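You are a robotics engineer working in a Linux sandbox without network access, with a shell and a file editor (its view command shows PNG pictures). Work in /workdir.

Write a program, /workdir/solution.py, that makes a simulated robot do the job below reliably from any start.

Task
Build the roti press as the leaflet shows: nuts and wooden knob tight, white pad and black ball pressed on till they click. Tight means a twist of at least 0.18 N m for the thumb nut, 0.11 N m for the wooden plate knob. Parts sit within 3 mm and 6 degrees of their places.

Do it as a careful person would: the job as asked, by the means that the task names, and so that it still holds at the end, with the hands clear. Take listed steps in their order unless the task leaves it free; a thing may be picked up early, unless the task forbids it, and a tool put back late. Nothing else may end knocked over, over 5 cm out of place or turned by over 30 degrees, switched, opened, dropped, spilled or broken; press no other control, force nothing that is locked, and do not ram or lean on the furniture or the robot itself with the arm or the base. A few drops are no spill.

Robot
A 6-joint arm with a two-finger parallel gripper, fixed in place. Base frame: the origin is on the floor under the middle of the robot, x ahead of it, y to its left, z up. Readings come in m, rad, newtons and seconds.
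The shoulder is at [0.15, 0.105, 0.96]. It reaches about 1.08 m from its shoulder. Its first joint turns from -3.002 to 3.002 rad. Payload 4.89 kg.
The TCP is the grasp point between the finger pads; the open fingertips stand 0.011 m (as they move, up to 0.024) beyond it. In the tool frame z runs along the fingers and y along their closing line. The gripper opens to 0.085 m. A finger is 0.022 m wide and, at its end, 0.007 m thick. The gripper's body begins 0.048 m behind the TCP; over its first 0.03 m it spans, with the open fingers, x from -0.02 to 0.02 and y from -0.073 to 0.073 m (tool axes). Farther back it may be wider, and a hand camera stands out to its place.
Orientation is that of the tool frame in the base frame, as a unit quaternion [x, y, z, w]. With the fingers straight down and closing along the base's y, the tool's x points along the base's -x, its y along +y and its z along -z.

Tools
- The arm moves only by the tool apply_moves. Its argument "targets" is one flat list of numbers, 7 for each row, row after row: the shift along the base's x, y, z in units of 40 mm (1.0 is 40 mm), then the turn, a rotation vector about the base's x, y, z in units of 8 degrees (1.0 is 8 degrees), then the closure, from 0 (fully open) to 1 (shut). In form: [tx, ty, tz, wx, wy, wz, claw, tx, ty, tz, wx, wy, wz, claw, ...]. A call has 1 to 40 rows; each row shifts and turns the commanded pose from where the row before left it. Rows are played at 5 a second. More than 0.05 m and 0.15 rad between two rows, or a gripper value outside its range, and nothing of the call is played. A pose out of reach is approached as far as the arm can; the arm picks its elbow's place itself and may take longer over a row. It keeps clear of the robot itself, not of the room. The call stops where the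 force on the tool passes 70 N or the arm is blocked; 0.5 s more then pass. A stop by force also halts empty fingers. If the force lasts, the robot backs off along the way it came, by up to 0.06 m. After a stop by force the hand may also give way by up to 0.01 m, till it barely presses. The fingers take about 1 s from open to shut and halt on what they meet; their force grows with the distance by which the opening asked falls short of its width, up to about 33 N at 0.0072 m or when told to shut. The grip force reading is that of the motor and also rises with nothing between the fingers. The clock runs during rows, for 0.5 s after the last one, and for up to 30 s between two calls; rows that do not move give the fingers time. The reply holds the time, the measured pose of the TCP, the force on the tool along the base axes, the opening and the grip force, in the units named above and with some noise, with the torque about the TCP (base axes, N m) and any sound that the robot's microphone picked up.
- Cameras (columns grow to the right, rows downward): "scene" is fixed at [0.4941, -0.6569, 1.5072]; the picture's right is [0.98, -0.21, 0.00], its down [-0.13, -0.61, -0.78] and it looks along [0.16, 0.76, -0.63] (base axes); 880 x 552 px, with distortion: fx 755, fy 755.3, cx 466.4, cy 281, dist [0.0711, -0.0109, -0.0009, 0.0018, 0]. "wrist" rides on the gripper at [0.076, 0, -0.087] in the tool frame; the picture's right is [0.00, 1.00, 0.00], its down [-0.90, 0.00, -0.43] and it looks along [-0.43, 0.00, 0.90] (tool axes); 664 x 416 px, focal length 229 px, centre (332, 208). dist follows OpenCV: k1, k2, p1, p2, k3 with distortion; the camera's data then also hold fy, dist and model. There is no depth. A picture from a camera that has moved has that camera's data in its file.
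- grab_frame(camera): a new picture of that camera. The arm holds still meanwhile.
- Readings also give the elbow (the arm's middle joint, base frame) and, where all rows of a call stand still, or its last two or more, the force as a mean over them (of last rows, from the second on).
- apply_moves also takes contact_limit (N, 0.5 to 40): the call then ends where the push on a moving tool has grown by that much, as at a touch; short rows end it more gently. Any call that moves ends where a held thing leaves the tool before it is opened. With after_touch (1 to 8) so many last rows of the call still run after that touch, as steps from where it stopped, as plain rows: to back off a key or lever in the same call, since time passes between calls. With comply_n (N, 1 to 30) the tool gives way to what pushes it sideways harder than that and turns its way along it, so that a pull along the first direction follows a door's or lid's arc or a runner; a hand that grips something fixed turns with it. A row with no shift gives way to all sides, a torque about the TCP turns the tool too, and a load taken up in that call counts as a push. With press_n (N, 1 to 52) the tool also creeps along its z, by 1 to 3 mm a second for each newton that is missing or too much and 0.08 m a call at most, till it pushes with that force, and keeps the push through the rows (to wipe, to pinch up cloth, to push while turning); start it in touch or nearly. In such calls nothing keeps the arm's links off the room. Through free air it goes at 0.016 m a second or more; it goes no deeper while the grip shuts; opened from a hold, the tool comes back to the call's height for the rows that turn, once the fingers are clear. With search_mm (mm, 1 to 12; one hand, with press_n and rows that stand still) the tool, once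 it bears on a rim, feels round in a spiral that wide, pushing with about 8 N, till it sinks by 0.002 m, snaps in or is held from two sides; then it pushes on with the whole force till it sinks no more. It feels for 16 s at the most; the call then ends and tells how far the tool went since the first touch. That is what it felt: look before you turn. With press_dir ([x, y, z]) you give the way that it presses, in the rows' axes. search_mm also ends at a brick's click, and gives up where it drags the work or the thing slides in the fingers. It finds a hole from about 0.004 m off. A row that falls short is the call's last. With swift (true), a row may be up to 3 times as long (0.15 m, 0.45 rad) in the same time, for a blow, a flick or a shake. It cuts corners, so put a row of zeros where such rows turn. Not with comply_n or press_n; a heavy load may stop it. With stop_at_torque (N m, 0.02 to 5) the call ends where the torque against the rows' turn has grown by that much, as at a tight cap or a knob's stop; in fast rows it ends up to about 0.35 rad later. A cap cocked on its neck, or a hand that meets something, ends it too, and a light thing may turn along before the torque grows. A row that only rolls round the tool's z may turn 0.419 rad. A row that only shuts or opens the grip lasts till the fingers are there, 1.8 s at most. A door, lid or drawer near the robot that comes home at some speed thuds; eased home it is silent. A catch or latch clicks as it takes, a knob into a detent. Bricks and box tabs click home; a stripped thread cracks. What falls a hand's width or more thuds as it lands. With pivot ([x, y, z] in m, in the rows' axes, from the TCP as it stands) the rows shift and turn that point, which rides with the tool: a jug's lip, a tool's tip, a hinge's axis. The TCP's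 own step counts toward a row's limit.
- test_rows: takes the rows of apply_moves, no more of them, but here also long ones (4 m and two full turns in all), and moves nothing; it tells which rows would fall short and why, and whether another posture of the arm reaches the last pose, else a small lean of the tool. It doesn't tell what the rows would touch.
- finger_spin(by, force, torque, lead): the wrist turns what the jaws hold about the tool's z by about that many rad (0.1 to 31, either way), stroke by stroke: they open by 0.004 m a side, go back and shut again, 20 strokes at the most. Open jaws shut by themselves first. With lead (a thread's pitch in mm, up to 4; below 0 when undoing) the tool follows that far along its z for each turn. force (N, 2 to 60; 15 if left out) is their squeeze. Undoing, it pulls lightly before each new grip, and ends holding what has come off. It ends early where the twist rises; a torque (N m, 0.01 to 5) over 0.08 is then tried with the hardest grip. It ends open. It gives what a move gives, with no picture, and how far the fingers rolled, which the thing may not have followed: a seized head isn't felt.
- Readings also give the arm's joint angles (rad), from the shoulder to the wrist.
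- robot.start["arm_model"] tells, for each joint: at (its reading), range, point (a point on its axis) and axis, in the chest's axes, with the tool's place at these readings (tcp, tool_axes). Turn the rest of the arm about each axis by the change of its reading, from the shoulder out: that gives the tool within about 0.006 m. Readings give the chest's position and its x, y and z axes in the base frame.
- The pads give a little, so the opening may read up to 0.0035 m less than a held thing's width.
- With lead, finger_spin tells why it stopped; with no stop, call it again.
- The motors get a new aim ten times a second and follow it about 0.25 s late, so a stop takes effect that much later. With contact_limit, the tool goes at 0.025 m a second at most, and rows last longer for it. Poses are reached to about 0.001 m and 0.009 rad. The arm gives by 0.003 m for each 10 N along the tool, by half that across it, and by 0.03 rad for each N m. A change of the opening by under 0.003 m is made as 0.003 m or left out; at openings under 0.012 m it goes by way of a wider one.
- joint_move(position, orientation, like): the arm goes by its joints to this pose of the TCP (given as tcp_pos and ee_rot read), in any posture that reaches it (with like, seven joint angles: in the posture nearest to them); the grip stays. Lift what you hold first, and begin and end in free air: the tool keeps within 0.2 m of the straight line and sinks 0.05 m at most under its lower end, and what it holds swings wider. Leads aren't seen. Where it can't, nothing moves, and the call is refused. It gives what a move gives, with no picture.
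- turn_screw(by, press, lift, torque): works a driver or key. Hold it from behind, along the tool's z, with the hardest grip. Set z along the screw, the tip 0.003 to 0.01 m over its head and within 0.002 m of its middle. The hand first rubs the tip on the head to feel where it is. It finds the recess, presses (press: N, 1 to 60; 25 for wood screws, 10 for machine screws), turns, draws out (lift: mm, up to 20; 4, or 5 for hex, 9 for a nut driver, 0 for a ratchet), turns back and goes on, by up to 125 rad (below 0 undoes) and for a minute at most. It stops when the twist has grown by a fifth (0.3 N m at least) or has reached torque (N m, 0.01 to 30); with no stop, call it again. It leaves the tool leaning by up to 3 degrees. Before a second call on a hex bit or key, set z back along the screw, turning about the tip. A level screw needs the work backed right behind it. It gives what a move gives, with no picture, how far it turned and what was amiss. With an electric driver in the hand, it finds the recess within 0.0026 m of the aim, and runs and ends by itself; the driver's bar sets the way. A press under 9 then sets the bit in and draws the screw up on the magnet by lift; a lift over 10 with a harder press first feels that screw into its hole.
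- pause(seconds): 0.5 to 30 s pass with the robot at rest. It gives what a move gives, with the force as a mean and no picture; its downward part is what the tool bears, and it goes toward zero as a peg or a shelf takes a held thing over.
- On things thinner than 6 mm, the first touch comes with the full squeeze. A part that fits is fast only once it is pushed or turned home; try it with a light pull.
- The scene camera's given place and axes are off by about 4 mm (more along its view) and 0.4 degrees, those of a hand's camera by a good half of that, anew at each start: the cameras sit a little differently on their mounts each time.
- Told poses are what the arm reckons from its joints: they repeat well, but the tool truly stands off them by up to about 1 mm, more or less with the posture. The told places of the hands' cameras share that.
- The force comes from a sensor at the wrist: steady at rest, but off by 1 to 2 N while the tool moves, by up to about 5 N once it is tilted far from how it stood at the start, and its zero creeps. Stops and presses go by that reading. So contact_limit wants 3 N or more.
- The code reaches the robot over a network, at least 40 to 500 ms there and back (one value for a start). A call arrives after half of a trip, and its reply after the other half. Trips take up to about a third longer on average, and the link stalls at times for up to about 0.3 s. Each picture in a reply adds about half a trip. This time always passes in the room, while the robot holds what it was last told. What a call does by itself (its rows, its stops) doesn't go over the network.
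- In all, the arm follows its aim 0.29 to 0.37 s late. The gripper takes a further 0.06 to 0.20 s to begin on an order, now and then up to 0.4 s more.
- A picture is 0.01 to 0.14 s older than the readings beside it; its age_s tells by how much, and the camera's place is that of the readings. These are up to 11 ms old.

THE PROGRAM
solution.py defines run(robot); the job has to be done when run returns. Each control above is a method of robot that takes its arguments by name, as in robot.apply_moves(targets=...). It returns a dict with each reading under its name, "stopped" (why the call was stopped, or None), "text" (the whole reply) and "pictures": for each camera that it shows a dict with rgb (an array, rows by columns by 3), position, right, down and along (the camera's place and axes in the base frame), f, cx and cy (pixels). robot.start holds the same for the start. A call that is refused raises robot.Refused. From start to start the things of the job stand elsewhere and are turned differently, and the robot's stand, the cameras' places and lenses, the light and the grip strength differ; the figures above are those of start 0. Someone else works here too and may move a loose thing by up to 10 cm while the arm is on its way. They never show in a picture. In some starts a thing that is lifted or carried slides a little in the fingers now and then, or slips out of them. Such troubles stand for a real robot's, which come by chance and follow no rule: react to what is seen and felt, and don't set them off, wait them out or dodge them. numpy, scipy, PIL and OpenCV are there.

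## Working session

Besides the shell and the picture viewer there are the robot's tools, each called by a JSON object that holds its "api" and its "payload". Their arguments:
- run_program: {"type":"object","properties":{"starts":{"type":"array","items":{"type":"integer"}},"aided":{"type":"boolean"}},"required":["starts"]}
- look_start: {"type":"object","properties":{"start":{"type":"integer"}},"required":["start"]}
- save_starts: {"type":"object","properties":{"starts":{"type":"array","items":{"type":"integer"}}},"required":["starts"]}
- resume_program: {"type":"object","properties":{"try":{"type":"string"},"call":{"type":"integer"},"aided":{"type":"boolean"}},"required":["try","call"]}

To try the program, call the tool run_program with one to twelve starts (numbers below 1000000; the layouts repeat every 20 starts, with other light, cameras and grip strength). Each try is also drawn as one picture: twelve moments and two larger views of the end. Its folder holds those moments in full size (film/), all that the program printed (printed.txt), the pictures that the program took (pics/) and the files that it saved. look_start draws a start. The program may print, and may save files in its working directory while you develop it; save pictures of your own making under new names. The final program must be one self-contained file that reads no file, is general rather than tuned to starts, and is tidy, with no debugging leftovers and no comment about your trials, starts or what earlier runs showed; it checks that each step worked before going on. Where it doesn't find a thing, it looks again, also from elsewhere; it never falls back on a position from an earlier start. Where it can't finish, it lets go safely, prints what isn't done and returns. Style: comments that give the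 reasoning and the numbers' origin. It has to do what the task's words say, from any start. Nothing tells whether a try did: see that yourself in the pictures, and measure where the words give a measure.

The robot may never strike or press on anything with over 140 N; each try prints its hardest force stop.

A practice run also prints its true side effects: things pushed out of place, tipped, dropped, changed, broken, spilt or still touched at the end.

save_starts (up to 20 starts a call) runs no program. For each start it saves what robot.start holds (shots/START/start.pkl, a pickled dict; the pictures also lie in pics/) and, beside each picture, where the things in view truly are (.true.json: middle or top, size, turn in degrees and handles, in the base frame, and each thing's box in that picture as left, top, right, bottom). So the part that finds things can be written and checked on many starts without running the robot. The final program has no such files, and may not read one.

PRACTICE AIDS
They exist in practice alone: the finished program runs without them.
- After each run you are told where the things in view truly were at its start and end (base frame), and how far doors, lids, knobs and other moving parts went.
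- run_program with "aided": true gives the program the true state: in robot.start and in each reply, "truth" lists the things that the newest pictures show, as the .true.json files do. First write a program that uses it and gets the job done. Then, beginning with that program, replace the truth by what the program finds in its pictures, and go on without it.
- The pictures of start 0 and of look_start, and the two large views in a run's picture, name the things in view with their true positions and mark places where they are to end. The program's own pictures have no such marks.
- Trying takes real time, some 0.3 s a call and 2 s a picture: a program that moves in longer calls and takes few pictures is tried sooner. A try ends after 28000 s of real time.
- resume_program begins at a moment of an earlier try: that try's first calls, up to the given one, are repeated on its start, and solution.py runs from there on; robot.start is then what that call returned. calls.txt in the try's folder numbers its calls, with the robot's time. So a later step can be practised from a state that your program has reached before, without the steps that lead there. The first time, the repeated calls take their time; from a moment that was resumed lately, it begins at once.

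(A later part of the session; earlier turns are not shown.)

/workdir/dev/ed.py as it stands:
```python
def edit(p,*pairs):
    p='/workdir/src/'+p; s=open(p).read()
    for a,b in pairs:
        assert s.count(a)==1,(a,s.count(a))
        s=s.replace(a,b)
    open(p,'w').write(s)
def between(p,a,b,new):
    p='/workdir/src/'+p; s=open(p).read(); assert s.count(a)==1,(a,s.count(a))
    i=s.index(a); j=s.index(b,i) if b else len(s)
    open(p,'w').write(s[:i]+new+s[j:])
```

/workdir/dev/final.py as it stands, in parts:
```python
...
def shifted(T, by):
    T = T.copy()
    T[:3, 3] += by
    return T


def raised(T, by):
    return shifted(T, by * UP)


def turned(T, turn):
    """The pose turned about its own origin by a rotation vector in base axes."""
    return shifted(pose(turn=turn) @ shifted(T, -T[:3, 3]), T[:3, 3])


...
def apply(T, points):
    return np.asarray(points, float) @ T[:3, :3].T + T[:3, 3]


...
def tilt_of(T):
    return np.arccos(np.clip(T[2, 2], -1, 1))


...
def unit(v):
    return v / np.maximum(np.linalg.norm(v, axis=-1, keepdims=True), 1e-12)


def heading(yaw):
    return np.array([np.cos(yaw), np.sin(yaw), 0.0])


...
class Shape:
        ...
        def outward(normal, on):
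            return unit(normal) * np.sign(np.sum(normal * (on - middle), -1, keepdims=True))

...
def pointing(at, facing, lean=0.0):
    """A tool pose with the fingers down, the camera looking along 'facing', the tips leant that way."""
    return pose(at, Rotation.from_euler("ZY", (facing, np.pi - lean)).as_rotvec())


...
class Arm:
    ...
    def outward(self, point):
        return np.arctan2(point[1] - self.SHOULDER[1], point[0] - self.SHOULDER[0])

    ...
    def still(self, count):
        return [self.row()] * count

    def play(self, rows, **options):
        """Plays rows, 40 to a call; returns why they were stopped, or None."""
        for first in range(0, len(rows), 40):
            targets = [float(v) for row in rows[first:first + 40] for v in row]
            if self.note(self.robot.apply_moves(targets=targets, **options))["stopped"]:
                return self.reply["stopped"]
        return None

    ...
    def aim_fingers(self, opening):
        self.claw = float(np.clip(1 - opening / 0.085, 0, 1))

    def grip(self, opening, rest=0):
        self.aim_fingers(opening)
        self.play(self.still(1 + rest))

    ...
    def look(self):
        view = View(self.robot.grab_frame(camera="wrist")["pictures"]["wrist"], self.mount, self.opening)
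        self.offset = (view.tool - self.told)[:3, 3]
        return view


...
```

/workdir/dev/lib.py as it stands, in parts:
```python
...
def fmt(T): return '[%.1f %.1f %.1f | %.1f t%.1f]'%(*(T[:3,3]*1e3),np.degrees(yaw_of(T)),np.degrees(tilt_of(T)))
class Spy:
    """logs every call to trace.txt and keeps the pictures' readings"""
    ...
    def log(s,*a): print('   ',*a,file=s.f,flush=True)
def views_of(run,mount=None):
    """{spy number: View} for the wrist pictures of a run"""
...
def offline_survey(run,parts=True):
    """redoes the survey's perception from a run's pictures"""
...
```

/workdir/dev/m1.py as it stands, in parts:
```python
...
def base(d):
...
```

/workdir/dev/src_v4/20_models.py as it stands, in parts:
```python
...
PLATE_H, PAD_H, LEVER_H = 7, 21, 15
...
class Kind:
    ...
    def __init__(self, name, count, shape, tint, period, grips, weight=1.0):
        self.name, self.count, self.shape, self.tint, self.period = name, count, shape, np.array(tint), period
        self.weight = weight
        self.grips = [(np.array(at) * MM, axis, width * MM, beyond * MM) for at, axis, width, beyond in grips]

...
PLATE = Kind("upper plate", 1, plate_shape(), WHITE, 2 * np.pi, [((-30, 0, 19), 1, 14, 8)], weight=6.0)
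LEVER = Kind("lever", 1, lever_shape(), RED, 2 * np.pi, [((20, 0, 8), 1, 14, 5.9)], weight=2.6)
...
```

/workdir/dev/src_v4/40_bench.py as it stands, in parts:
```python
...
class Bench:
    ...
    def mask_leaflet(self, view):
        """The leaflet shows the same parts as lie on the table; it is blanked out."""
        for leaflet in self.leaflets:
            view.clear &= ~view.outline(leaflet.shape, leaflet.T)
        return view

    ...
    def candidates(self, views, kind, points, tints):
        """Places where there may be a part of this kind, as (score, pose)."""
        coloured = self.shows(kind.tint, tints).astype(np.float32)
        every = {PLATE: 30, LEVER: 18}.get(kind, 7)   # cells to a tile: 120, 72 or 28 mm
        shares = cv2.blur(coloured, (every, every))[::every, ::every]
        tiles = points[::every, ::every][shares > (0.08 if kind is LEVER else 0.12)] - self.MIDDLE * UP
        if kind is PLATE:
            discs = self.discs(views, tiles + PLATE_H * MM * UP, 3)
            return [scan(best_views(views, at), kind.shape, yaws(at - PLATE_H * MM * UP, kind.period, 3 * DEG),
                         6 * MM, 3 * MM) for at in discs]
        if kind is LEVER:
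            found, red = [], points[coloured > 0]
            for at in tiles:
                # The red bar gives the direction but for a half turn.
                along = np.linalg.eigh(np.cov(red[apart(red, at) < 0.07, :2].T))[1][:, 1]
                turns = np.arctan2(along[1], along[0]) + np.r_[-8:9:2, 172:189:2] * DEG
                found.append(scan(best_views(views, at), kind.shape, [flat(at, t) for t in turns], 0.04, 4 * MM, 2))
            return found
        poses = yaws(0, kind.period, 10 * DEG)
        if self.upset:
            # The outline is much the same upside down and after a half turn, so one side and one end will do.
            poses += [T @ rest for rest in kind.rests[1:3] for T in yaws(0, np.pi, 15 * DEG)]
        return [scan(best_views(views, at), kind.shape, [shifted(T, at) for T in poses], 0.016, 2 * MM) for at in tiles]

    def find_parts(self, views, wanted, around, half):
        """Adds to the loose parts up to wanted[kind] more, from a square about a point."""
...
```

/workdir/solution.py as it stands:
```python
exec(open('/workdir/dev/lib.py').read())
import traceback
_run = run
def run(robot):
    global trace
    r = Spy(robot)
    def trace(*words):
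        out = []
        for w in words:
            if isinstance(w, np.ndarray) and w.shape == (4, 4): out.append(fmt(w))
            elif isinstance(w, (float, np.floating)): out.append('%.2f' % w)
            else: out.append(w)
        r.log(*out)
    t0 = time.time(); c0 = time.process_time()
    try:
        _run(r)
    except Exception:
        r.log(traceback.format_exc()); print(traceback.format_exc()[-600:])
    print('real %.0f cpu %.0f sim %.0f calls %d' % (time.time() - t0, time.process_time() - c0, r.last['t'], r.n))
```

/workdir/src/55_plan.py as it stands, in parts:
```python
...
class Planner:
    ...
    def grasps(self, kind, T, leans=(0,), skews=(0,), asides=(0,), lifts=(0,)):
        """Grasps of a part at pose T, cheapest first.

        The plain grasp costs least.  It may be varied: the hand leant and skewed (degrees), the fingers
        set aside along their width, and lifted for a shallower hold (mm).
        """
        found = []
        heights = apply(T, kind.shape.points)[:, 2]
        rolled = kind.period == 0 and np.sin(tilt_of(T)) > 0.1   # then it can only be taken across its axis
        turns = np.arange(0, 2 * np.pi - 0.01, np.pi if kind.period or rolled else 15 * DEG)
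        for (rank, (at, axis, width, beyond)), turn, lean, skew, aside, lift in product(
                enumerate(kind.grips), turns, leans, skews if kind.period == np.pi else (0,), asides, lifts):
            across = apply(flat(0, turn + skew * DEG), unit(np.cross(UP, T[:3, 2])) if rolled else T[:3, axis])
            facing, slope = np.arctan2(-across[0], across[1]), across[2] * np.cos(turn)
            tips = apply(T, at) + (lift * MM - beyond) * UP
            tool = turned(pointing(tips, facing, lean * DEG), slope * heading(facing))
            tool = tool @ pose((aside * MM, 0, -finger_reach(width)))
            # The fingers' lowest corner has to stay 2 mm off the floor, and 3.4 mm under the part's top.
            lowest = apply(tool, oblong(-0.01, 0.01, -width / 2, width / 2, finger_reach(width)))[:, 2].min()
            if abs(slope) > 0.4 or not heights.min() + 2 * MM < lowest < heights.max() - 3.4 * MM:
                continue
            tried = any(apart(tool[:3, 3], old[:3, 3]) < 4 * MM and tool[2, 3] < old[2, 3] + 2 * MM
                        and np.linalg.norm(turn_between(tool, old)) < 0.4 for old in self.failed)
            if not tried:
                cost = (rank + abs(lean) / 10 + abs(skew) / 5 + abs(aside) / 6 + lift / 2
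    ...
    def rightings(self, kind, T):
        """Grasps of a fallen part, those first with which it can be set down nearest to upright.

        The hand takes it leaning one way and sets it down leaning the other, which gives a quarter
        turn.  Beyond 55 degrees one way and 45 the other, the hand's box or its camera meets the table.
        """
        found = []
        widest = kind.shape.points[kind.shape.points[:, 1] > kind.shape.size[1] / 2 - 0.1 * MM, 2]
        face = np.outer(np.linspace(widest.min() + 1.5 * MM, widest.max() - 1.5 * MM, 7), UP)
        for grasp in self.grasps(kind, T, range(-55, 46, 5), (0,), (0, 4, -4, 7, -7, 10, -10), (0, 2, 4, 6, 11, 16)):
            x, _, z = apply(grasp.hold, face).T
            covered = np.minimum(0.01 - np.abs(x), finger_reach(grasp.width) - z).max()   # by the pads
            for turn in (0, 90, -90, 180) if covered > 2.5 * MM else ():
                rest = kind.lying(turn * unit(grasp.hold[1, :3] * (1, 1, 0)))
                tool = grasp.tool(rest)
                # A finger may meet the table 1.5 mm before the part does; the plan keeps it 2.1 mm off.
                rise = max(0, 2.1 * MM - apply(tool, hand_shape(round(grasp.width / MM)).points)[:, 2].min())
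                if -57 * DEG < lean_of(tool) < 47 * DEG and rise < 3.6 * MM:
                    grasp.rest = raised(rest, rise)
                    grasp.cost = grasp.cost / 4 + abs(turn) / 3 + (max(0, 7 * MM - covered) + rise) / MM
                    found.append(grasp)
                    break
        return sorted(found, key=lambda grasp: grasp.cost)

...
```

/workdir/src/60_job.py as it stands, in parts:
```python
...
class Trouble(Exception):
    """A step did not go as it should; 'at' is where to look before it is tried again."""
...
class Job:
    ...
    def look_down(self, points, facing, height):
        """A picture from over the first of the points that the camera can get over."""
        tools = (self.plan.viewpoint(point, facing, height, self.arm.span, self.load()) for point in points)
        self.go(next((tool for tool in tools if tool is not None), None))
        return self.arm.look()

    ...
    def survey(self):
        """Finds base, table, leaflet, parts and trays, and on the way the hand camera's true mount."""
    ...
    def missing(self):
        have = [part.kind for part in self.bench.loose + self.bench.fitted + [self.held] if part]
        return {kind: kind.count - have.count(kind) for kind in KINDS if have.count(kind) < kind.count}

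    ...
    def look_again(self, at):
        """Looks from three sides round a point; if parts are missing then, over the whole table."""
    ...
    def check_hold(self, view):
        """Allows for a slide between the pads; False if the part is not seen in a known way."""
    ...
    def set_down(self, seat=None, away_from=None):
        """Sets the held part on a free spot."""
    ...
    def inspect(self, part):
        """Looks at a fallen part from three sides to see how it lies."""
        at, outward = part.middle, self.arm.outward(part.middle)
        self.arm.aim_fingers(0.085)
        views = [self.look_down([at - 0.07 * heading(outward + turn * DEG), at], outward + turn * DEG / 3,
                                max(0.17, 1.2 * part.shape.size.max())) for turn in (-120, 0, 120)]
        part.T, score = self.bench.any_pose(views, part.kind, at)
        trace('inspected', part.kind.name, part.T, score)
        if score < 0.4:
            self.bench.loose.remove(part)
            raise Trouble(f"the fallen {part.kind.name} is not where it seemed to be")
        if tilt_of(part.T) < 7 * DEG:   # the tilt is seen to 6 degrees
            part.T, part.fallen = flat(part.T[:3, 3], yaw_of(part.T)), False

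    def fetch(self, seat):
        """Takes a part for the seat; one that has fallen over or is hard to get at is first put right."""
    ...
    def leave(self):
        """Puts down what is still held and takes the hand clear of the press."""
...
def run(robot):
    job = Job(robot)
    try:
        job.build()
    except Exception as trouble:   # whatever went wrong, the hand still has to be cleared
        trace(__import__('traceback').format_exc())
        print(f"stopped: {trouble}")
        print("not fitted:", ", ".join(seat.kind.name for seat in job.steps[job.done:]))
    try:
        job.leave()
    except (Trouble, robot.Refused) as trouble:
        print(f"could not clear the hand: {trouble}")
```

View /workdir/v/m.png

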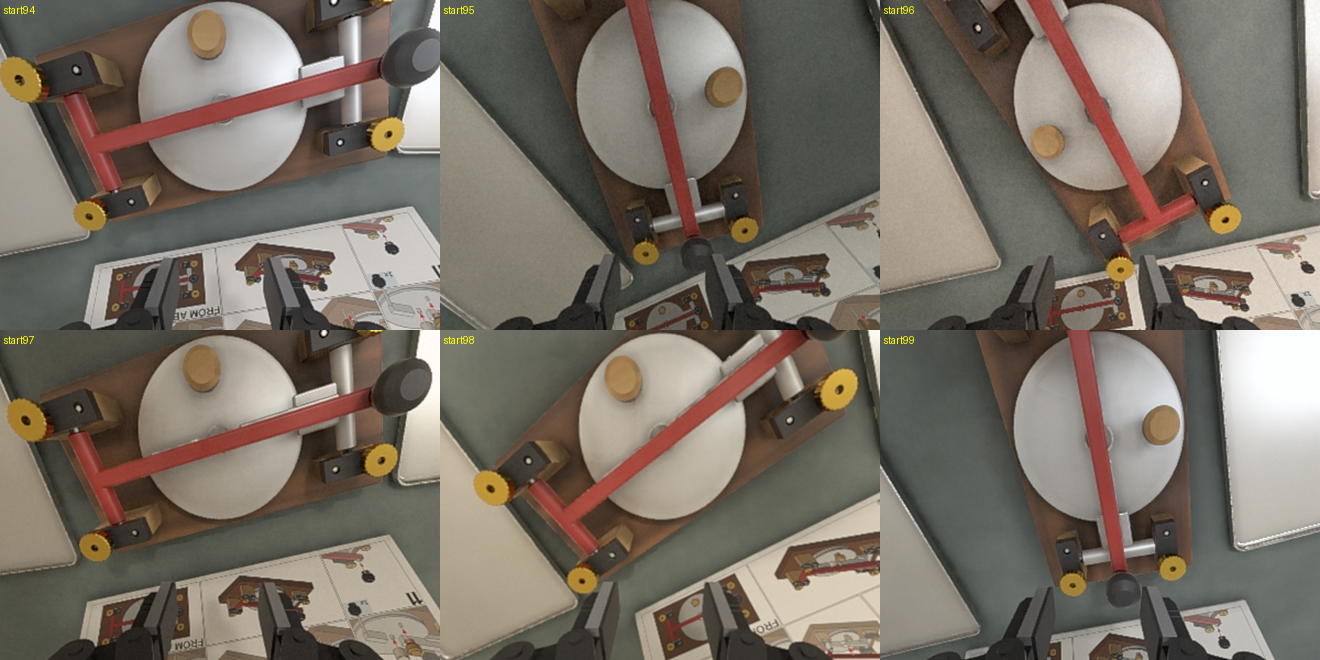

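```bash
cd /workdir; python3 - <<'E'
exec(open('dev/ed.py').read())
edit('55_plan.py',
('''        face = np.outer(np.linspace(widest.min() + 1.5 * MM, widest.max() - 1.5 * MM, 7), UP)
''','''        face = np.outer(np.linspace(widest.min() + 1.5 * MM, widest.max() - 1.5 * MM, 7), UP)
        if kind in (PLATE, LEVER):   # these are not held where they are widest
            face = kind.grips[0][0][None]
'''))
E
cat > dev/exp_long.py <<'E'
exec(open('/workdir/dev/lib.py').read())
import traceback
NAMES={'upper plate':'upper press plate','lever':'press lever'}
def run(robot):
    global trace
    r=Spy(robot)
    def trace(*words): r.log(*[fmt(w) if isinstance(w,np.ndarray) and w.shape==(4,4) else '%.2f'%w if isinstance(w,(float,np.floating)) else w for w in words])
    job=Job(r); job.survey(); arm,bench=job.arm,job.bench
    rng=np.random.default_rng(int(abs(bench.base.T[0,3])*1e6)); home={}
    for kind,far in [(PLATE,0.03),(PLATE,0.07),(PLATE,0.12),(None,0),(LEVER,0.03),(LEVER,0.08),(LEVER,0.13)]:
        try:
            if kind is None:
                for s in job.steps[:3]: job.fit(s)
                continue
            seat=next(s for s in job.steps if s.kind is kind)
            job.fetch(seat); part=job.held; g=job.grasp
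            tool=home.setdefault(kind,arm.tool); way=unit((bench.base.middle-tool[:3,3])*[1,1,0])
            job.go(turned(shifted(raised(tool,0.105),way*(far-0.03)),rng.uniform(-.3,.3)*UP))
            trace('=== drop',kind.name)
            arm.aim_fingers(g.width+0.02); rows=[arm.row(way*0.02)]*3+arm.still(5)
            job.held=None; arm.play(rows); bench.upset=True
            trouble=Trouble('drop',arm.tool[:3,3]); log=[]; n0=r.n
            insp=job.inspect
            def inspect(p):
                try: insp(p)
                finally:
                    t=[u for u in r.truth if u['name']==NAMES[kind.name]]
                    log.append('%.0f(%s %.0fmm)'%(np.degrees(tilt_of(p.T)),t[0]['tilt'],1e3*np.linalg.norm(np.array(t[0]['centre'])-p.middle)) if t else '?')
            job.inspect=inspect
            for k in range(4):
                try:
                    if trouble.at is not None or not job.held: job.look_again(trouble.at)
                    if not job.held: job.fetch(seat)
                    log.append('HELD'); trace('hold ok',job.check_hold(arm.look())); job.set_down(seat); break
                except Trouble as e:
                    trouble=e; log.append('<%s>'%e); trace('TROUBLE',e, [(u['centre'],u['tilt']) for u in r.truth if u['name']==NAMES[kind.name]])
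            del job.inspect
            print(kind.name,n0,*log,[k.name for k in job.missing()] or '')
        except Trouble as e:
            print(kind and kind.name,'trouble',e)
            if job.held: job.held=None; arm.grip(0.085)
            try: job.look_again(None)
            except Trouble: pass
        except Exception: print(traceback.format_exc()[-500:]); break
E
cp dev/exp_long.py solution.py
```

```text
(no output)
```

{"api": "run_program", "payload": {"starts": [0,9,11,14], "aided": true}}

```text
start 0: the program ran to its end; ended at 861 s after 430 calls; force stops 0; side effects: rp plate was dropped, not set down; rp lever was dropped, not set down; picture: runs/031_start0/film.png
truly, at the start (base frame, m): roti press base middle [0.597, 0.222, 0.792], turned 161.0 degrees; upper press plate middle [0.31, 0.46, 0.757], turned -136.0 degrees; press lever middle [0.416, 0.423, 0.757], turned 44.0 degrees; low bearing block middle [0.822, 0.105, 0.754], turned -48.0 degrees; bearing cap middle [0.734, 0.017, 0.75], turned -42.0 degrees; low bearing block middle [0.921, -0.008, 0.754], turned -171.0 degrees; bearing cap middle [0.789, -0.038, 0.75], turned -44.0 degrees; tall bearing block middle [1.0, 0.199, 0.764], turned -90.0 degrees; bearing cap middle [0.77, 0.083, 0.75], turned -29.0 degrees; tall bearing block middle [0.943, 0.044, 0.768], turned 136.0 degrees; bearing cap middle [0.833, 0.006, 0.75], turned -48.0 degrees; thumb nut middle [0.844, -0.093, 0.751], turned 135.0 degrees; thumb nut middle [0.888, -0.05, 0.751], turned 135.0 degrees; thumb nut middle [1.092, 0.104, 0.747], turned -165.0 degrees; thumb nut middle [0.984, 0.007, 0.751], turned 49.0 degrees; pressure pad middle [0.69, -0.027, 0.754], turned 135.0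 degrees
truly, at the end (base frame, m): roti press base middle [0.597, 0.222, 0.792], turned 161.0 degrees; upper press plate middle [0.618, 0.216, 0.797], turned 161.0 degrees; press lever middle [0.393, 0.416, 0.757], turned 61.0 degrees; low bearing block middle [0.685, 0.139, 0.782], turned -19.0 degrees; bearing cap middle [0.734, 0.017, 0.75], turned -42.0 degrees; low bearing block middle [0.717, 0.234, 0.782], turned 161.0 degrees; bearing cap middle [0.789, -0.038, 0.75], turned -44.0 degrees; tall bearing block middle [1.0, 0.199, 0.764], turned -90.0 degrees; bearing cap middle [0.77, 0.083, 0.75], turned -29.0 degrees; tall bearing block middle [0.943, 0.044, 0.768], turned 136.0 degrees; bearing cap middle [0.833, 0.006, 0.75], turned -48.0 degrees; thumb nut middle [0.844, -0.093, 0.751], turned 135.0 degrees; thumb nut middle [0.888, -0.05, 0.751], turned 135.0 degrees; thumb nut middle [1.092, 0.104, 0.747], turned -165.0 degrees; thumb nut middle [0.984, 0.007, 0.751], turned 49.0 degrees; pressure pad middle [0.69, -0.027, 0.754], turned 135.0 degrees
upper plate 39 0(0 1mm) HELD 
upper plate 74 7(7 2mm) 0(0 1mm) HELD 
upper plate 127 8(8 2mm) 13(13 2mm) 13(13 1mm) <something lies on the spot> HELD 
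lever 297 0(4 3mm) HELD 
lever 332 0(4 2mm) HELD 
lever 367 10(10 2mm) 0(0 2mm) HELD

start 9: the program ran to its end; ended at 722 s after 323 calls; force stops 0; side effects: none; picture: runs/031_start9/film.png
truly, at the start (base frame, m): roti press base middle [0.414, 0.246, 0.792], turned 147.0 degrees; upper press plate middle [0.16, 0.553, 0.757], turned -137.0 degrees; press lever middle [0.264, 0.513, 0.757], turned 43.0 degrees; low bearing block middle [0.68, 0.175, 0.754], turned -48.0 degrees; bearing cap middle [0.575, 0.103, 0.75], turned 46.0 degrees; low bearing block middle [0.75, 0.112, 0.754], turned -65.0 degrees; bearing cap middle [0.648, 0.033, 0.75], turned -44.0 degrees; tall bearing block middle [0.899, 0.248, 0.764], turned 156.0 degrees; bearing cap middle [0.636, 0.132, 0.75], turned -46.0 degrees; tall bearing block middle [0.851, 0.204, 0.764], turned -73.0 degrees; bearing cap middle [0.692, 0.076, 0.75], turned -48.0 degrees; thumb nut middle [0.703, -0.023, 0.751], turned 135.0 degrees; thumb nut middle [0.747, 0.021, 0.751], turned 135.0 degrees; thumb nut middle [0.802, 0.055, 0.751], turned 82.0 degrees; thumb nut middle [0.834, 0.109, 0.751], turned 135.0 degrees; pressure pad middle [0.549, 0.044, 0.754], turned 135.0 degrees
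truly, at the end (base frame, m): roti press base middle [0.414, 0.246, 0.792], turned 147.0 degrees; upper press plate middle [0.221, 0.479, 0.779], turned -153.0 degrees; press lever middle [0.264, 0.513, 0.757], turned 43.0 degrees; low bearing block middle [0.479, 0.144, 0.782], turned -33.0 degrees; bearing cap middle [0.575, 0.103, 0.75], turned 46.0 degrees; low bearing block middle [0.533, 0.228, 0.782], turned -33.0 degrees; bearing cap middle [0.648, 0.033, 0.75], turned -44.0 degrees; tall bearing block middle [0.899, 0.248, 0.764], turned 156.0 degrees; bearing cap middle [0.636, 0.132, 0.75], turned -46.0 degrees; tall bearing block middle [0.851, 0.204, 0.764], turned -73.0 degrees; bearing cap middle [0.692, 0.076, 0.75], turned -48.0 degrees; thumb nut middle [0.703, -0.023, 0.751], turned 135.0 degrees; thumb nut middle [0.747, 0.021, 0.751], turned 135.0 degrees; thumb nut middle [0.802, 0.055, 0.751], turned 82.0 degrees; thumb nut middle [0.834, 0.109, 0.751], turned 135.0 degrees; pressure pad middle [0.549, 0.044, 0.754], turned 135.0 degrees
upper plate 39 0(0 1mm) HELD 
upper plate 74 10(11 2mm) 0(0 1mm) HELD 
upper plate 127 <no upper plate that can be taken is in sight> <no upper plate that can be taken is in sight> <no upper plate that can be taken is in sight> <no upper plate that can be taken is in sight> ['upper plate', 'lever']
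None trouble no upper plate that can be taken is in sight
lever trouble no lever that can be taken is in sight
lever trouble no lever that can be taken is in sight
lever trouble no lever that can be taken is in sight

start 11: the program ran to its end; ended at 1445 s after 714 calls; force stops 0; side effects: rp lever was dropped, not set down; rp plate was dropped, not set down; picture: runs/031_start11/film.png
truly, at the start (base frame, m): roti press base middle [0.587, 0.204, 0.792], turned -130.0 degrees; upper press plate middle [0.304, 0.478, 0.757], turned -136.0 degrees; press lever middle [0.41, 0.441, 0.757], turned 44.0 degrees; low bearing block middle [1.038, 0.164, 0.75], turned -69.0 degrees; bearing cap middle [0.699, 0.052, 0.75], turned -42.0 degrees; low bearing block middle [0.793, 0.117, 0.754], turned 128.0 degrees; bearing cap middle [0.754, -0.003, 0.75], turned -44.0 degrees; tall bearing block middle [0.83, 0.184, 0.768], turned -44.0 degrees; bearing cap middle [0.73, 0.091, 0.75], turned 159.0 degrees; tall bearing block middle [0.93, 0.117, 0.768], turned 125.0 degrees; bearing cap middle [0.798, 0.041, 0.75], turned -48.0 degrees; thumb nut middle [0.809, -0.058, 0.751], turned 135.0 degrees; thumb nut middle [0.853, -0.014, 0.751], turned 135.0 degrees; thumb nut middle [0.875, 0.042, 0.751], turned -129.0 degrees; thumb nut middle [0.952, 0.052, 0.751], turned -39.0 degrees; pressure pad middle [0.655, 0.008, 0.754], turned 135.0 degrees
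truly, at the end (base frame, m): roti press base middle [0.587, 0.204, 0.792], turned -130.0 degrees; upper press plate middle [0.601, 0.22, 0.797], turned -130.0 degrees; press lever middle [0.397, 0.456, 0.757], turned -166.0 degrees; low bearing block middle [0.62, 0.32, 0.782], turned 50.0 degrees; bearing cap middle [0.699, 0.052, 0.75], turned -42.0 degrees; low bearing block middle [0.697, 0.255, 0.782], turned -130.0 degrees; bearing cap middle [0.754, -0.003, 0.75], turned -44.0 degrees; tall bearing block middle [0.83, 0.184, 0.768], turned -44.0 degrees; bearing cap middle [0.73, 0.091, 0.75], turned 159.0 degrees; tall bearing block middle [0.93, 0.117, 0.768], turned 125.0 degrees; bearing cap middle [0.798, 0.041, 0.75], turned -48.0 degrees; thumb nut middle [0.809, -0.058, 0.751], turned 135.0 degrees; thumb nut middle [0.853, -0.014, 0.751], turned 135.0 degrees; thumb nut middle [0.875, 0.042, 0.751], turned -129.0 degrees; thumb nut middle [0.952, 0.052, 0.751], turned -39.0 degrees; pressure pad middle [0.655, 0.008, 0.754], turned 135.0 degrees
upper plate 39 0(0 1mm) HELD 
upper plate 74 10(11 2mm) 7(7 2mm) 7(7 2mm) 7(7 1mm) 7(7 2mm) 7(7 2mm) 7(7 2mm) <no upper plate can be grasped upright> 0(7 3mm) HELD <something lies on the spot> HELD 
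upper plate 285 16(16 2mm) 8(8 2mm) 7(7 2mm) 7(7 1mm) 7(7 1mm) 7(7 1mm) 7(7 1mm) <no upper plate can be grasped upright> 0(7 3mm) <the upper plate is no longer where it was> 7(7 1mm) 0(0 2mm) HELD 
lever 583 0(0 2mm) HELD 
lever 618 9(9 2mm) 0(0 2mm) HELD 
lever 671 9(10 1mm) 0(4 2mm) HELD

start 14: the program ran to its end; ended at 1260 s after 620 calls; force stops 0; side effects: none; picture: runs/031_start14/film.png
truly, at the start (base frame, m): roti press base middle [0.537, 0.308, 0.792], turned -43.0 degrees; upper press plate middle [0.208, 0.519, 0.757], turned -147.0 degrees; press lever middle [0.305, 0.463, 0.757], turned 33.0 degrees; low bearing block middle [0.716, 0.14, 0.754], turned -48.0 degrees; bearing cap middle [0.479, 0.136, 0.746], turned -166.0 degrees; low bearing block middle [0.771, 0.085, 0.754], turned -46.0 degrees; bearing cap middle [0.683, -0.003, 0.75], turned -44.0 degrees; tall bearing block middle [0.934, 0.263, 0.764], turned -96.0 degrees; bearing cap middle [0.648, 0.122, 0.75], turned 39.0 degrees; tall bearing block middle [0.775, 0.154, 0.768], turned -129.0 degrees; bearing cap middle [0.727, 0.041, 0.75], turned -48.0 degrees; thumb nut middle [0.738, -0.058, 0.751], turned 135.0 degrees; thumb nut middle [0.782, -0.014, 0.751], turned 135.0 degrees; thumb nut middle [0.856, 0.009, 0.751], turned 171.0 degrees; thumb nut middle [0.985, 0.127, 0.747], turned -110.0 degrees; pressure pad middle [0.584, 0.008, 0.754], turned 135.0 degrees
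truly, at the end (base frame, m): roti press base middle [0.537, 0.308, 0.792], turned -43.0 degrees; upper press plate middle [0.266, 0.486, 0.768], turned -11.0 degrees; press lever middle [0.307, 0.458, 0.757], turned 35.0 degrees; low bearing block middle [0.49, 0.42, 0.782], turned -43.0 degrees; bearing cap middle [0.479, 0.136, 0.746], turned -166.0 degrees; low bearing block middle [0.422, 0.346, 0.782], turned -43.0 degrees; bearing cap middle [0.683, -0.003, 0.75], turned -44.0 degrees; tall bearing block middle [0.934, 0.263, 0.764], turned -96.0 degrees; bearing cap middle [0.648, 0.122, 0.75], turned 39.0 degrees; tall bearing block middle [0.775, 0.154, 0.768], turned -129.0 degrees; bearing cap middle [0.727, 0.041, 0.75], turned -48.0 degrees; thumb nut middle [0.738, -0.058, 0.751], turned 135.0 degrees; thumb nut middle [0.782, -0.014, 0.751], turned 135.0 degrees; thumb nut middle [0.856, 0.009, 0.751], turned 171.0 degrees; thumb nut middle [0.985, 0.127, 0.747], turned -110.0 degrees; pressure pad middle [0.584, 0.008, 0.754], turned 135.0 degrees
upper plate 39 0(0 2mm) HELD 
upper plate 74 8(8 2mm) <the upper plate slipped out of the fingers> 8(8 2mm) <the upper plate slipped out of the fingers> 8(8 2mm) 9(9 2mm) 9(9 2mm) 10(10 2mm) 10(10 2mm) 10(10 1mm) 10(10 2mm) <no upper plate can be grasped upright> 9(10 2mm) 0(0 3mm) HELD 
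upper plate 375 10(10 2mm) 8(8 2mm) 7(7 2mm) 7(7 2mm) 0(7 4mm) HELD ['lever']
None trouble the upper plate has shifted in the fingers
lever trouble no lever that can be taken is in sight
lever trouble no lever that can be taken is in sight
lever trouble no lever that can be taken is in sight
```

```bash
cd /workdir; grep -n "PLATE, LEVER" src/*.py | cut -c1-150; grep -B7 -m1 "TROUBLE the upper plate slipped" runs/031_start14/trace.txt | grep -v grab | cut -c1-190; grep -n "=== drop\|TROUBLE" runs/031_start9/trace.txt | cut -c1-140 | head; sed -n '/=== drop/,$p' runs/031_start9/trace.txt | grep grab_frame | awk '{print $1}' | tr -d '#' | awk '$1>126 && $1<175' | tr '\n' ' '
```

```text
src/20_models.py:138:KINDS = (PLATE, LEVER, LOW, TALL, CAP, NUT, KNOB, PAD, BALL)
src/40_bench.py:196:            parts = [part.middle for part in self.loose if (part.kind in (PLATE, LEVER)) == long]
src/55_plan.py:131:        if kind in (PLATE, LEVER):   # these are not held where they are widest
src/60_job.py:385:        if kind not in (PLATE, LEVER):
src/60_job.py:411:            if push is None or (seat.kind in (PLATE, LEVER) and "search_mm" in push):
src/60_job.py:476:        long = kind in (PLATE, LEVER)
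#112 apply_ {'d': '3:[0. 0. 0.]/[0. 0. 0.]/c1.00'} t244 [255.4 499.5 787.3] F [-0.34 -0.38  0.76] M [ 0.11 -0.08  0.07] w14.0/27
    gripped [-1.17  0.93  0.  ] hold [30.65 -0.   33.86]
#114 apply_ {'d': '2:[ 0.  0. 25.]/[0. 0. 0.]/c1.00'} t245 [255.4 499.4 813.1] F [ 0.3 -0.5  0.1] M [ 0.06  0.05 -0.01] w13.2/1
    load 0.40
    set down upper plate [224.7 464.8 744.0 | -126.9 t0.0]
#115 apply_ {'d': '5:[-14.49 -10.23  26.46]/[6.53 4.56 1.  ]/c1.00'} t246 [253.5 498.2 815.1] F [-0.3  0.5 -0.5] M [-0.06 -0.03 -0.01] w0.0/20 stopped in row 1: the held thing left the tool;
    TROUBLE the upper plate slipped out of the fingers [([0.253, 0.49, 0.767], 8)]
46:    === drop upper plate
96:    === drop upper plate
171:    === drop upper plate
202:    TROUBLE no upper plate that can be taken is in sight [([0.221, 0.479, 0.779], 5)]
225:    TROUBLE no upper plate that can be taken is in sight [([0.221, 0.479, 0.779], 5)]
248:    TROUBLE no upper plate that can be taken is in sight [([0.221, 0.479, 0.779], 5)]
271:    TROUBLE no upper plate that can be taken is in sight [([0.221, 0.479, 0.779], 5)]
129 131 133 135 137 139 141 143 145 147 149 151 153 155 157 159 161 163 165 167 169 171 173 
```

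```bash
cd /workdir; python3 - <<'E'
exec(open('dev/ed.py').read())
edit('55_plan.py',
('''        if kind in (PLATE, LEVER):   # these are not held where they are widest
            face = kind.grips[0][0][None]
''',''),
('''            tips = apply(T, at) + (lift * MM - beyond) * UP
            tool = turned(pointing(tips, facing, lean * DEG), slope * heading(facing))
''','''            tips = apply(T, at) + (lift * MM - beyond) * up
            tool = turned(pointing(tips, facing, lean * DEG - np.arcsin(up @ heading(facing))), slope * heading(facing))
'''),
('''        turns = np.arange(0, 2 * np.pi - 0.01, np.pi if kind.period or rolled else 15 * DEG)
''','''        up = T[:3, 2] if kind.long else UP   # a long part's tilt is seen to a degree, so the hand can follow it
        turns = np.arange(0, 2 * np.pi - 0.01, np.pi if kind.period or rolled else 15 * DEG)
'''))
edit('20_models.py',('''        self.weight = weight
''','''        self.weight, self.long = weight, period > np.pi
'''))
edit('40_bench.py',("if (part.kind in (PLATE, LEVER)) == long]","if part.kind.long == long]"),
('''            discs = self.discs(views, tiles + PLATE_H * MM * UP, 3)
''','''            rises = (0, 12, 24) if self.upset else (0,)   # it may have landed on the lever
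            discs = [at for rise in rises for at in self.discs(views, tiles + (PLATE_H + rise) * MM * UP, 3)]
'''))
edit('60_job.py',("        if kind not in (PLATE, LEVER):","        if not kind.long:"),
("(seat.kind in (PLATE, LEVER) and","(seat.kind.long and"),
('''        long = kind in (PLATE, LEVER)
        for height in ((0.3,) if long else (None, 0.17)):''','''        for height in ((0.3,) if kind.long else (None, 0.17)):'''),
('''        if tilt_of(part.T) < 7 * DEG:   # the tilt is seen to 6 degrees
''','''        if part.kind.long:
            part.fallen = tilt_of(part.T) > 30 * DEG   # up to there it can be taken as it lies
        elif tilt_of(part.T) < 7 * DEG:   # a small part's tilt is seen to 6 degrees
'''))
E
cat > dev/t_long.py <<'E'
exec(open('/workdir/dev/lib.py').read())
run='runs/031_start9'
b,views,M=offline_survey(run); V=views_of(run,M)
b.upset=True; b.loose=[p for p in b.loose if not p.kind.long]
for ns in ([129,131,133],[135,137,139,141,143,145,147,149,151,153]):
    vs=[b.mask_leaflet(V[n]) for n in ns]; t=time.time()
    n=len(b.loose); b.find_parts(vs,{PLATE:1,LEVER:1},np.array([0.22,0.48,0.74]),0.25)
    print([(p.kind.name,fmt(p.T),p.middle*1e3,round(p.score,2)) for p in b.loose[n:]],time.time()-t); del b.loose[n:]
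E
python3 dev/t_long.py
```

```text
[('upper plate', '[199.7 467.8 766.8 | -153.2 t4.5]', array([219.24, 478.48, 779.01]), np.float64(0.81))] 18.532655000686646
[('upper plate', '[199.7 468.1 767.1 | -153.0 t4.9]', array([219.29, 478.87, 779.03]), np.float64(0.75))] 32.997098445892334
```

```bash
cd /workdir; python3 - <<'E'
s=open('dev/exp_long.py').read()
s=s.replace("[(PLATE,0.03),(PLATE,0.07),(PLATE,0.12),(None,0),(LEVER,0.03),(LEVER,0.08),(LEVER,0.13)]","[(None,0),(None,1),(PLATE,0.06),(PLATE,0.12),(PLATE,0.09),(None,2),(LEVER,0.06),(LEVER,0.1),(LEVER,0.14)]")
s=s.replace("for s in job.steps[:3]: job.fit(s)","job.fit(job.steps[far])\n                if far==2 and job.missing(): job.look_again(None)")
s=s.replace("job.fetch(seat); part=job.held;","job.held or job.fetch(seat); part=job.held;")
s=s.replace("trace('hold ok',job.check_hold(arm.look())); job.set_down(seat); break","log.append(job.check_hold(job.look_down([bench.base.middle],arm.outward(bench.base.middle),0.26))); break")
s+="    job.leave()\n"
open('dev/exp_long.py','w').write(s)
E
cp dev/exp_long.py solution.py
```

```text
(no output)
```

{"api": "run_program", "payload": {"starts": [9,11,14], "aided": true}}

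```text
start 9: the program ran to its end; ended at 688 s after 303 calls; force stops 0; side effects: none; picture: runs/032_start9/film.png
truly, at the start (base frame, m): roti press base middle [0.414, 0.246, 0.792], turned 147.0 degrees; upper press plate middle [0.16, 0.553, 0.757], turned -137.0 degrees; press lever middle [0.264, 0.513, 0.757], turned 43.0 degrees; low bearing block middle [0.68, 0.175, 0.754], turned -48.0 degrees; bearing cap middle [0.575, 0.103, 0.75], turned 46.0 degrees; low bearing block middle [0.75, 0.112, 0.754], turned -65.0 degrees; bearing cap middle [0.648, 0.033, 0.75], turned -44.0 degrees; tall bearing block middle [0.899, 0.248, 0.764], turned 156.0 degrees; bearing cap middle [0.636, 0.132, 0.75], turned -46.0 degrees; tall bearing block middle [0.851, 0.204, 0.764], turned -73.0 degrees; bearing cap middle [0.692, 0.076, 0.75], turned -48.0 degrees; thumb nut middle [0.703, -0.023, 0.751], turned 135.0 degrees; thumb nut middle [0.747, 0.021, 0.751], turned 135.0 degrees; thumb nut middle [0.802, 0.055, 0.751], turned 82.0 degrees; thumb nut middle [0.834, 0.109, 0.751], turned 135.0 degrees; pressure pad middle [0.549, 0.044, 0.754], turned 135.0 degrees
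truly, at the end (base frame, m): roti press base middle [0.414, 0.246, 0.792], turned 147.0 degrees; upper press plate middle [0.431, 0.235, 0.797], turned 148.0 degrees; press lever middle [0.519, 0.365, 0.753], turned 129.0 degrees; low bearing block middle [0.478, 0.144, 0.782], turned -33.0 degrees; bearing cap middle [0.575, 0.103, 0.75], turned 46.0 degrees; low bearing block middle [0.533, 0.229, 0.782], turned -32.0 degrees; bearing cap middle [0.648, 0.033, 0.75], turned -44.0 degrees; tall bearing block middle [0.899, 0.248, 0.764], turned 156.0 degrees; bearing cap middle [0.636, 0.132, 0.75], turned -46.0 degrees; tall bearing block middle [0.851, 0.204, 0.764], turned -73.0 degrees; bearing cap middle [0.692, 0.076, 0.75], turned -48.0 degrees; thumb nut middle [0.703, -0.023, 0.751], turned 135.0 degrees; thumb nut middle [0.747, 0.021, 0.751], turned 135.0 degrees; thumb nut middle [0.802, 0.055, 0.751], turned 82.0 degrees; thumb nut middle [0.834, 0.109, 0.751], turned 135.0 degrees; pressure pad middle [0.549, 0.044, 0.754], turned 135.0 degrees
upper plate 73 7(7 2mm) HELD True 
upper plate 97 15(16 2mm) HELD True ['lever']
upper plate 141 12(12 1mm) HELD True ['lever']
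lever 227 4(4 2mm) HELD True 
lever 251 10(10 2mm) HELD True 
lever 275 11(11 2mm) HELD True

start 11: the program ran to its end; ended at 740 s after 330 calls; force stops 0; side effects: rp lever was dropped, not set down; rp plate was dropped, not set down; picture: runs/032_start11/film.png
truly, at the start (base frame, m): roti press base middle [0.587, 0.204, 0.792], turned -130.0 degrees; upper press plate middle [0.304, 0.478, 0.757], turned -136.0 degrees; press lever middle [0.41, 0.441, 0.757], turned 44.0 degrees; low bearing block middle [1.038, 0.164, 0.75], turned -69.0 degrees; bearing cap middle [0.699, 0.052, 0.75], turned -42.0 degrees; low bearing block middle [0.793, 0.117, 0.754], turned 128.0 degrees; bearing cap middle [0.754, -0.003, 0.75], turned -44.0 degrees; tall bearing block middle [0.83, 0.184, 0.768], turned -44.0 degrees; bearing cap middle [0.73, 0.091, 0.75], turned 159.0 degrees; tall bearing block middle [0.93, 0.117, 0.768], turned 125.0 degrees; bearing cap middle [0.798, 0.041, 0.75], turned -48.0 degrees; thumb nut middle [0.809, -0.058, 0.751], turned 135.0 degrees; thumb nut middle [0.853, -0.014, 0.751], turned 135.0 degrees; thumb nut middle [0.875, 0.042, 0.751], turned -129.0 degrees; thumb nut middle [0.952, 0.052, 0.751], turned -39.0 degrees; pressure pad middle [0.655, 0.008, 0.754], turned 135.0 degrees
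truly, at the end (base frame, m): roti press base middle [0.587, 0.204, 0.792], turned -130.0 degrees; upper press plate middle [0.601, 0.22, 0.797], turned -130.0 degrees; press lever middle [0.382, 0.446, 0.757], turned 54.0 degrees; low bearing block middle [0.62, 0.32, 0.782], turned -130.0 degrees; bearing cap middle [0.699, 0.052, 0.75], turned -42.0 degrees; low bearing block middle [0.697, 0.255, 0.782], turned -130.0 degrees; bearing cap middle [0.754, -0.003, 0.75], turned -44.0 degrees; tall bearing block middle [0.83, 0.184, 0.768], turned -44.0 degrees; bearing cap middle [0.73, 0.091, 0.75], turned 159.0 degrees; tall bearing block middle [0.93, 0.117, 0.768], turned 125.0 degrees; bearing cap middle [0.798, 0.041, 0.75], turned -48.0 degrees; thumb nut middle [0.809, -0.058, 0.751], turned 135.0 degrees; thumb nut middle [0.853, -0.014, 0.751], turned 135.0 degrees; thumb nut middle [0.875, 0.042, 0.751], turned -129.0 degrees; thumb nut middle [0.952, 0.052, 0.751], turned -39.0 degrees; pressure pad middle [0.655, 0.008, 0.754], turned 135.0 degrees
upper plate 87 7(7 1mm) HELD True 
upper plate 111 16(16 2mm) HELD True ['lever']
upper plate 155 12(12 2mm) HELD True ['lever']
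lever 242 5(5 16mm) HELD True 
lever 278 14(13 1mm) HELD True 
lever 302 10(11 2mm) HELD True

start 14: the program ran to its end; ended at 595 s after 263 calls; force stops 0; side effects: rp lever was dropped, not set down; rp plate was dropped, not set down; picture: runs/032_start14/film.png
truly, at the start (base frame, m): roti press base middle [0.537, 0.308, 0.792], turned -43.0 degrees; upper press plate middle [0.208, 0.519, 0.757], turned -147.0 degrees; press lever middle [0.305, 0.463, 0.757], turned 33.0 degrees; low bearing block middle [0.716, 0.14, 0.754], turned -48.0 degrees; bearing cap middle [0.479, 0.136, 0.746], turned -166.0 degrees; low bearing block middle [0.771, 0.085, 0.754], turned -46.0 degrees; bearing cap middle [0.683, -0.003, 0.75], turned -44.0 degrees; tall bearing block middle [0.934, 0.263, 0.764], turned -96.0 degrees; bearing cap middle [0.648, 0.122, 0.75], turned 39.0 degrees; tall bearing block middle [0.775, 0.154, 0.768], turned -129.0 degrees; bearing cap middle [0.727, 0.041, 0.75], turned -48.0 degrees; thumb nut middle [0.738, -0.058, 0.751], turned 135.0 degrees; thumb nut middle [0.782, -0.014, 0.751], turned 135.0 degrees; thumb nut middle [0.856, 0.009, 0.751], turned 171.0 degrees; thumb nut middle [0.985, 0.127, 0.747], turned -110.0 degrees; pressure pad middle [0.584, 0.008, 0.754], turned 135.0 degrees
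truly, at the end (base frame, m): roti press base middle [0.537, 0.308, 0.792], turned -43.0 degrees; upper press plate middle [0.521, 0.322, 0.797], turned -42.0 degrees; press lever middle [0.396, 0.424, 0.753], turned 37.0 degrees; low bearing block middle [0.49, 0.419, 0.782], turned -42.0 degrees; bearing cap middle [0.479, 0.136, 0.746], turned -166.0 degrees; low bearing block middle [0.422, 0.345, 0.782], turned -43.0 degrees; bearing cap middle [0.683, -0.003, 0.75], turned -44.0 degrees; tall bearing block middle [0.934, 0.263, 0.764], turned -96.0 degrees; bearing cap middle [0.648, 0.122, 0.75], turned 39.0 degrees; tall bearing block middle [0.775, 0.154, 0.768], turned -129.0 degrees; bearing cap middle [0.727, 0.041, 0.75], turned -48.0 degrees; thumb nut middle [0.738, -0.058, 0.751], turned 135.0 degrees; thumb nut middle [0.782, -0.014, 0.751], turned 135.0 degrees; thumb nut middle [0.856, 0.009, 0.751], turned 171.0 degrees; thumb nut middle [0.985, 0.127, 0.747], turned -110.0 degrees; pressure pad middle [0.584, 0.008, 0.754], turned 135.0 degrees
upper plate 69 7(7 2mm) HELD True 
upper plate 93 9(9 2mm) HELD True ['lever']
upper plate 137 9(9 2mm) HELD True 
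lever 183 1(4 5mm) HELD True 
lever 207 22(22 2mm) HELD True 
lever 231 2(0 2mm) <the lever cannot be grasped> <the lever cannot be grasped> <the lever cannot be grasped> <the lever cannot be grasped>
```

```bash
cd /workdir; sed -n '/^#242 /,/^#279 /p' runs/032_start11/trace.txt | grep -v '^#' | cut -c1-130; sed -n '/^#231 /,$p' runs/032_start14/trace.txt | grep -v '^#' | cut -c1-130 | head -5; python3 - <<'E'
from PIL import Image
import glob
fs=sorted(glob.glob('runs/032_start14/pics/*wrist.png'),key=lambda f:int(f.split('/')[-1].split('_')[0]))
im=Image.open(fs[-2]).convert('RGB'); im2=Image.open(fs[-3]).convert('RGB')
m=Image.new('RGB',(1328,416)); m.paste(im,(0,0)); m.paste(im2,(664,0)); m.save('v/m.png')
E
```

```text
    base again [588.6 202.5 740.3 | -130.3 t0.0] 0.75
    stock black ball:0.78 lever:0.79 missing []
    inspected lever [448.9 404.6 737.7 | 56.6 t5.1] 0.58
    overhead lever [446.6 406.1 737.7 | 55.3 t5.1] 0.64 [-2.25  1.48  0.  ]
    both [446.1 406.2 738.4 | 54.8 t5.1] 0.70 over floor -5.94 cost 4.66
    gripped [ 0.17 -0.11  0.  ] hold [26.82  0.48 34.12]
    load 2.70
    set down lever [388.6 452.5 744.3 | 61.8 t0.0]
    touch [ 0.65  1.19 -2.09]
    overhead lever [388.8 451.3 744.3 | 62.9 t0.0] 0.88 [ 0.21 -1.21  0.  ]
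    both [388.9 451.6 744.1 | 62.9 t0.0] 0.87 over floor -0.28 cost 0.01
    gripped [ 0.06 -0.02  0.  ] hold [20.58  0.41 26.52]
    load 2.60
    in hand [2.69 0.   1.14] 0.88 slid True
    === drop lever
    base again [537.6 306.7 740.0 | -43.0 t0.0] 0.79
    stock lever:0.73 missing []
    inspected lever [404.2 428.2 740.2 | 36.9 t1.7] 0.69
    TROUBLE the lever cannot be grasped [([0.396, 0.424, 0.753], 0)]
    base again [537.8 306.7 740.0 | -43.0 t0.0] 0.79
```

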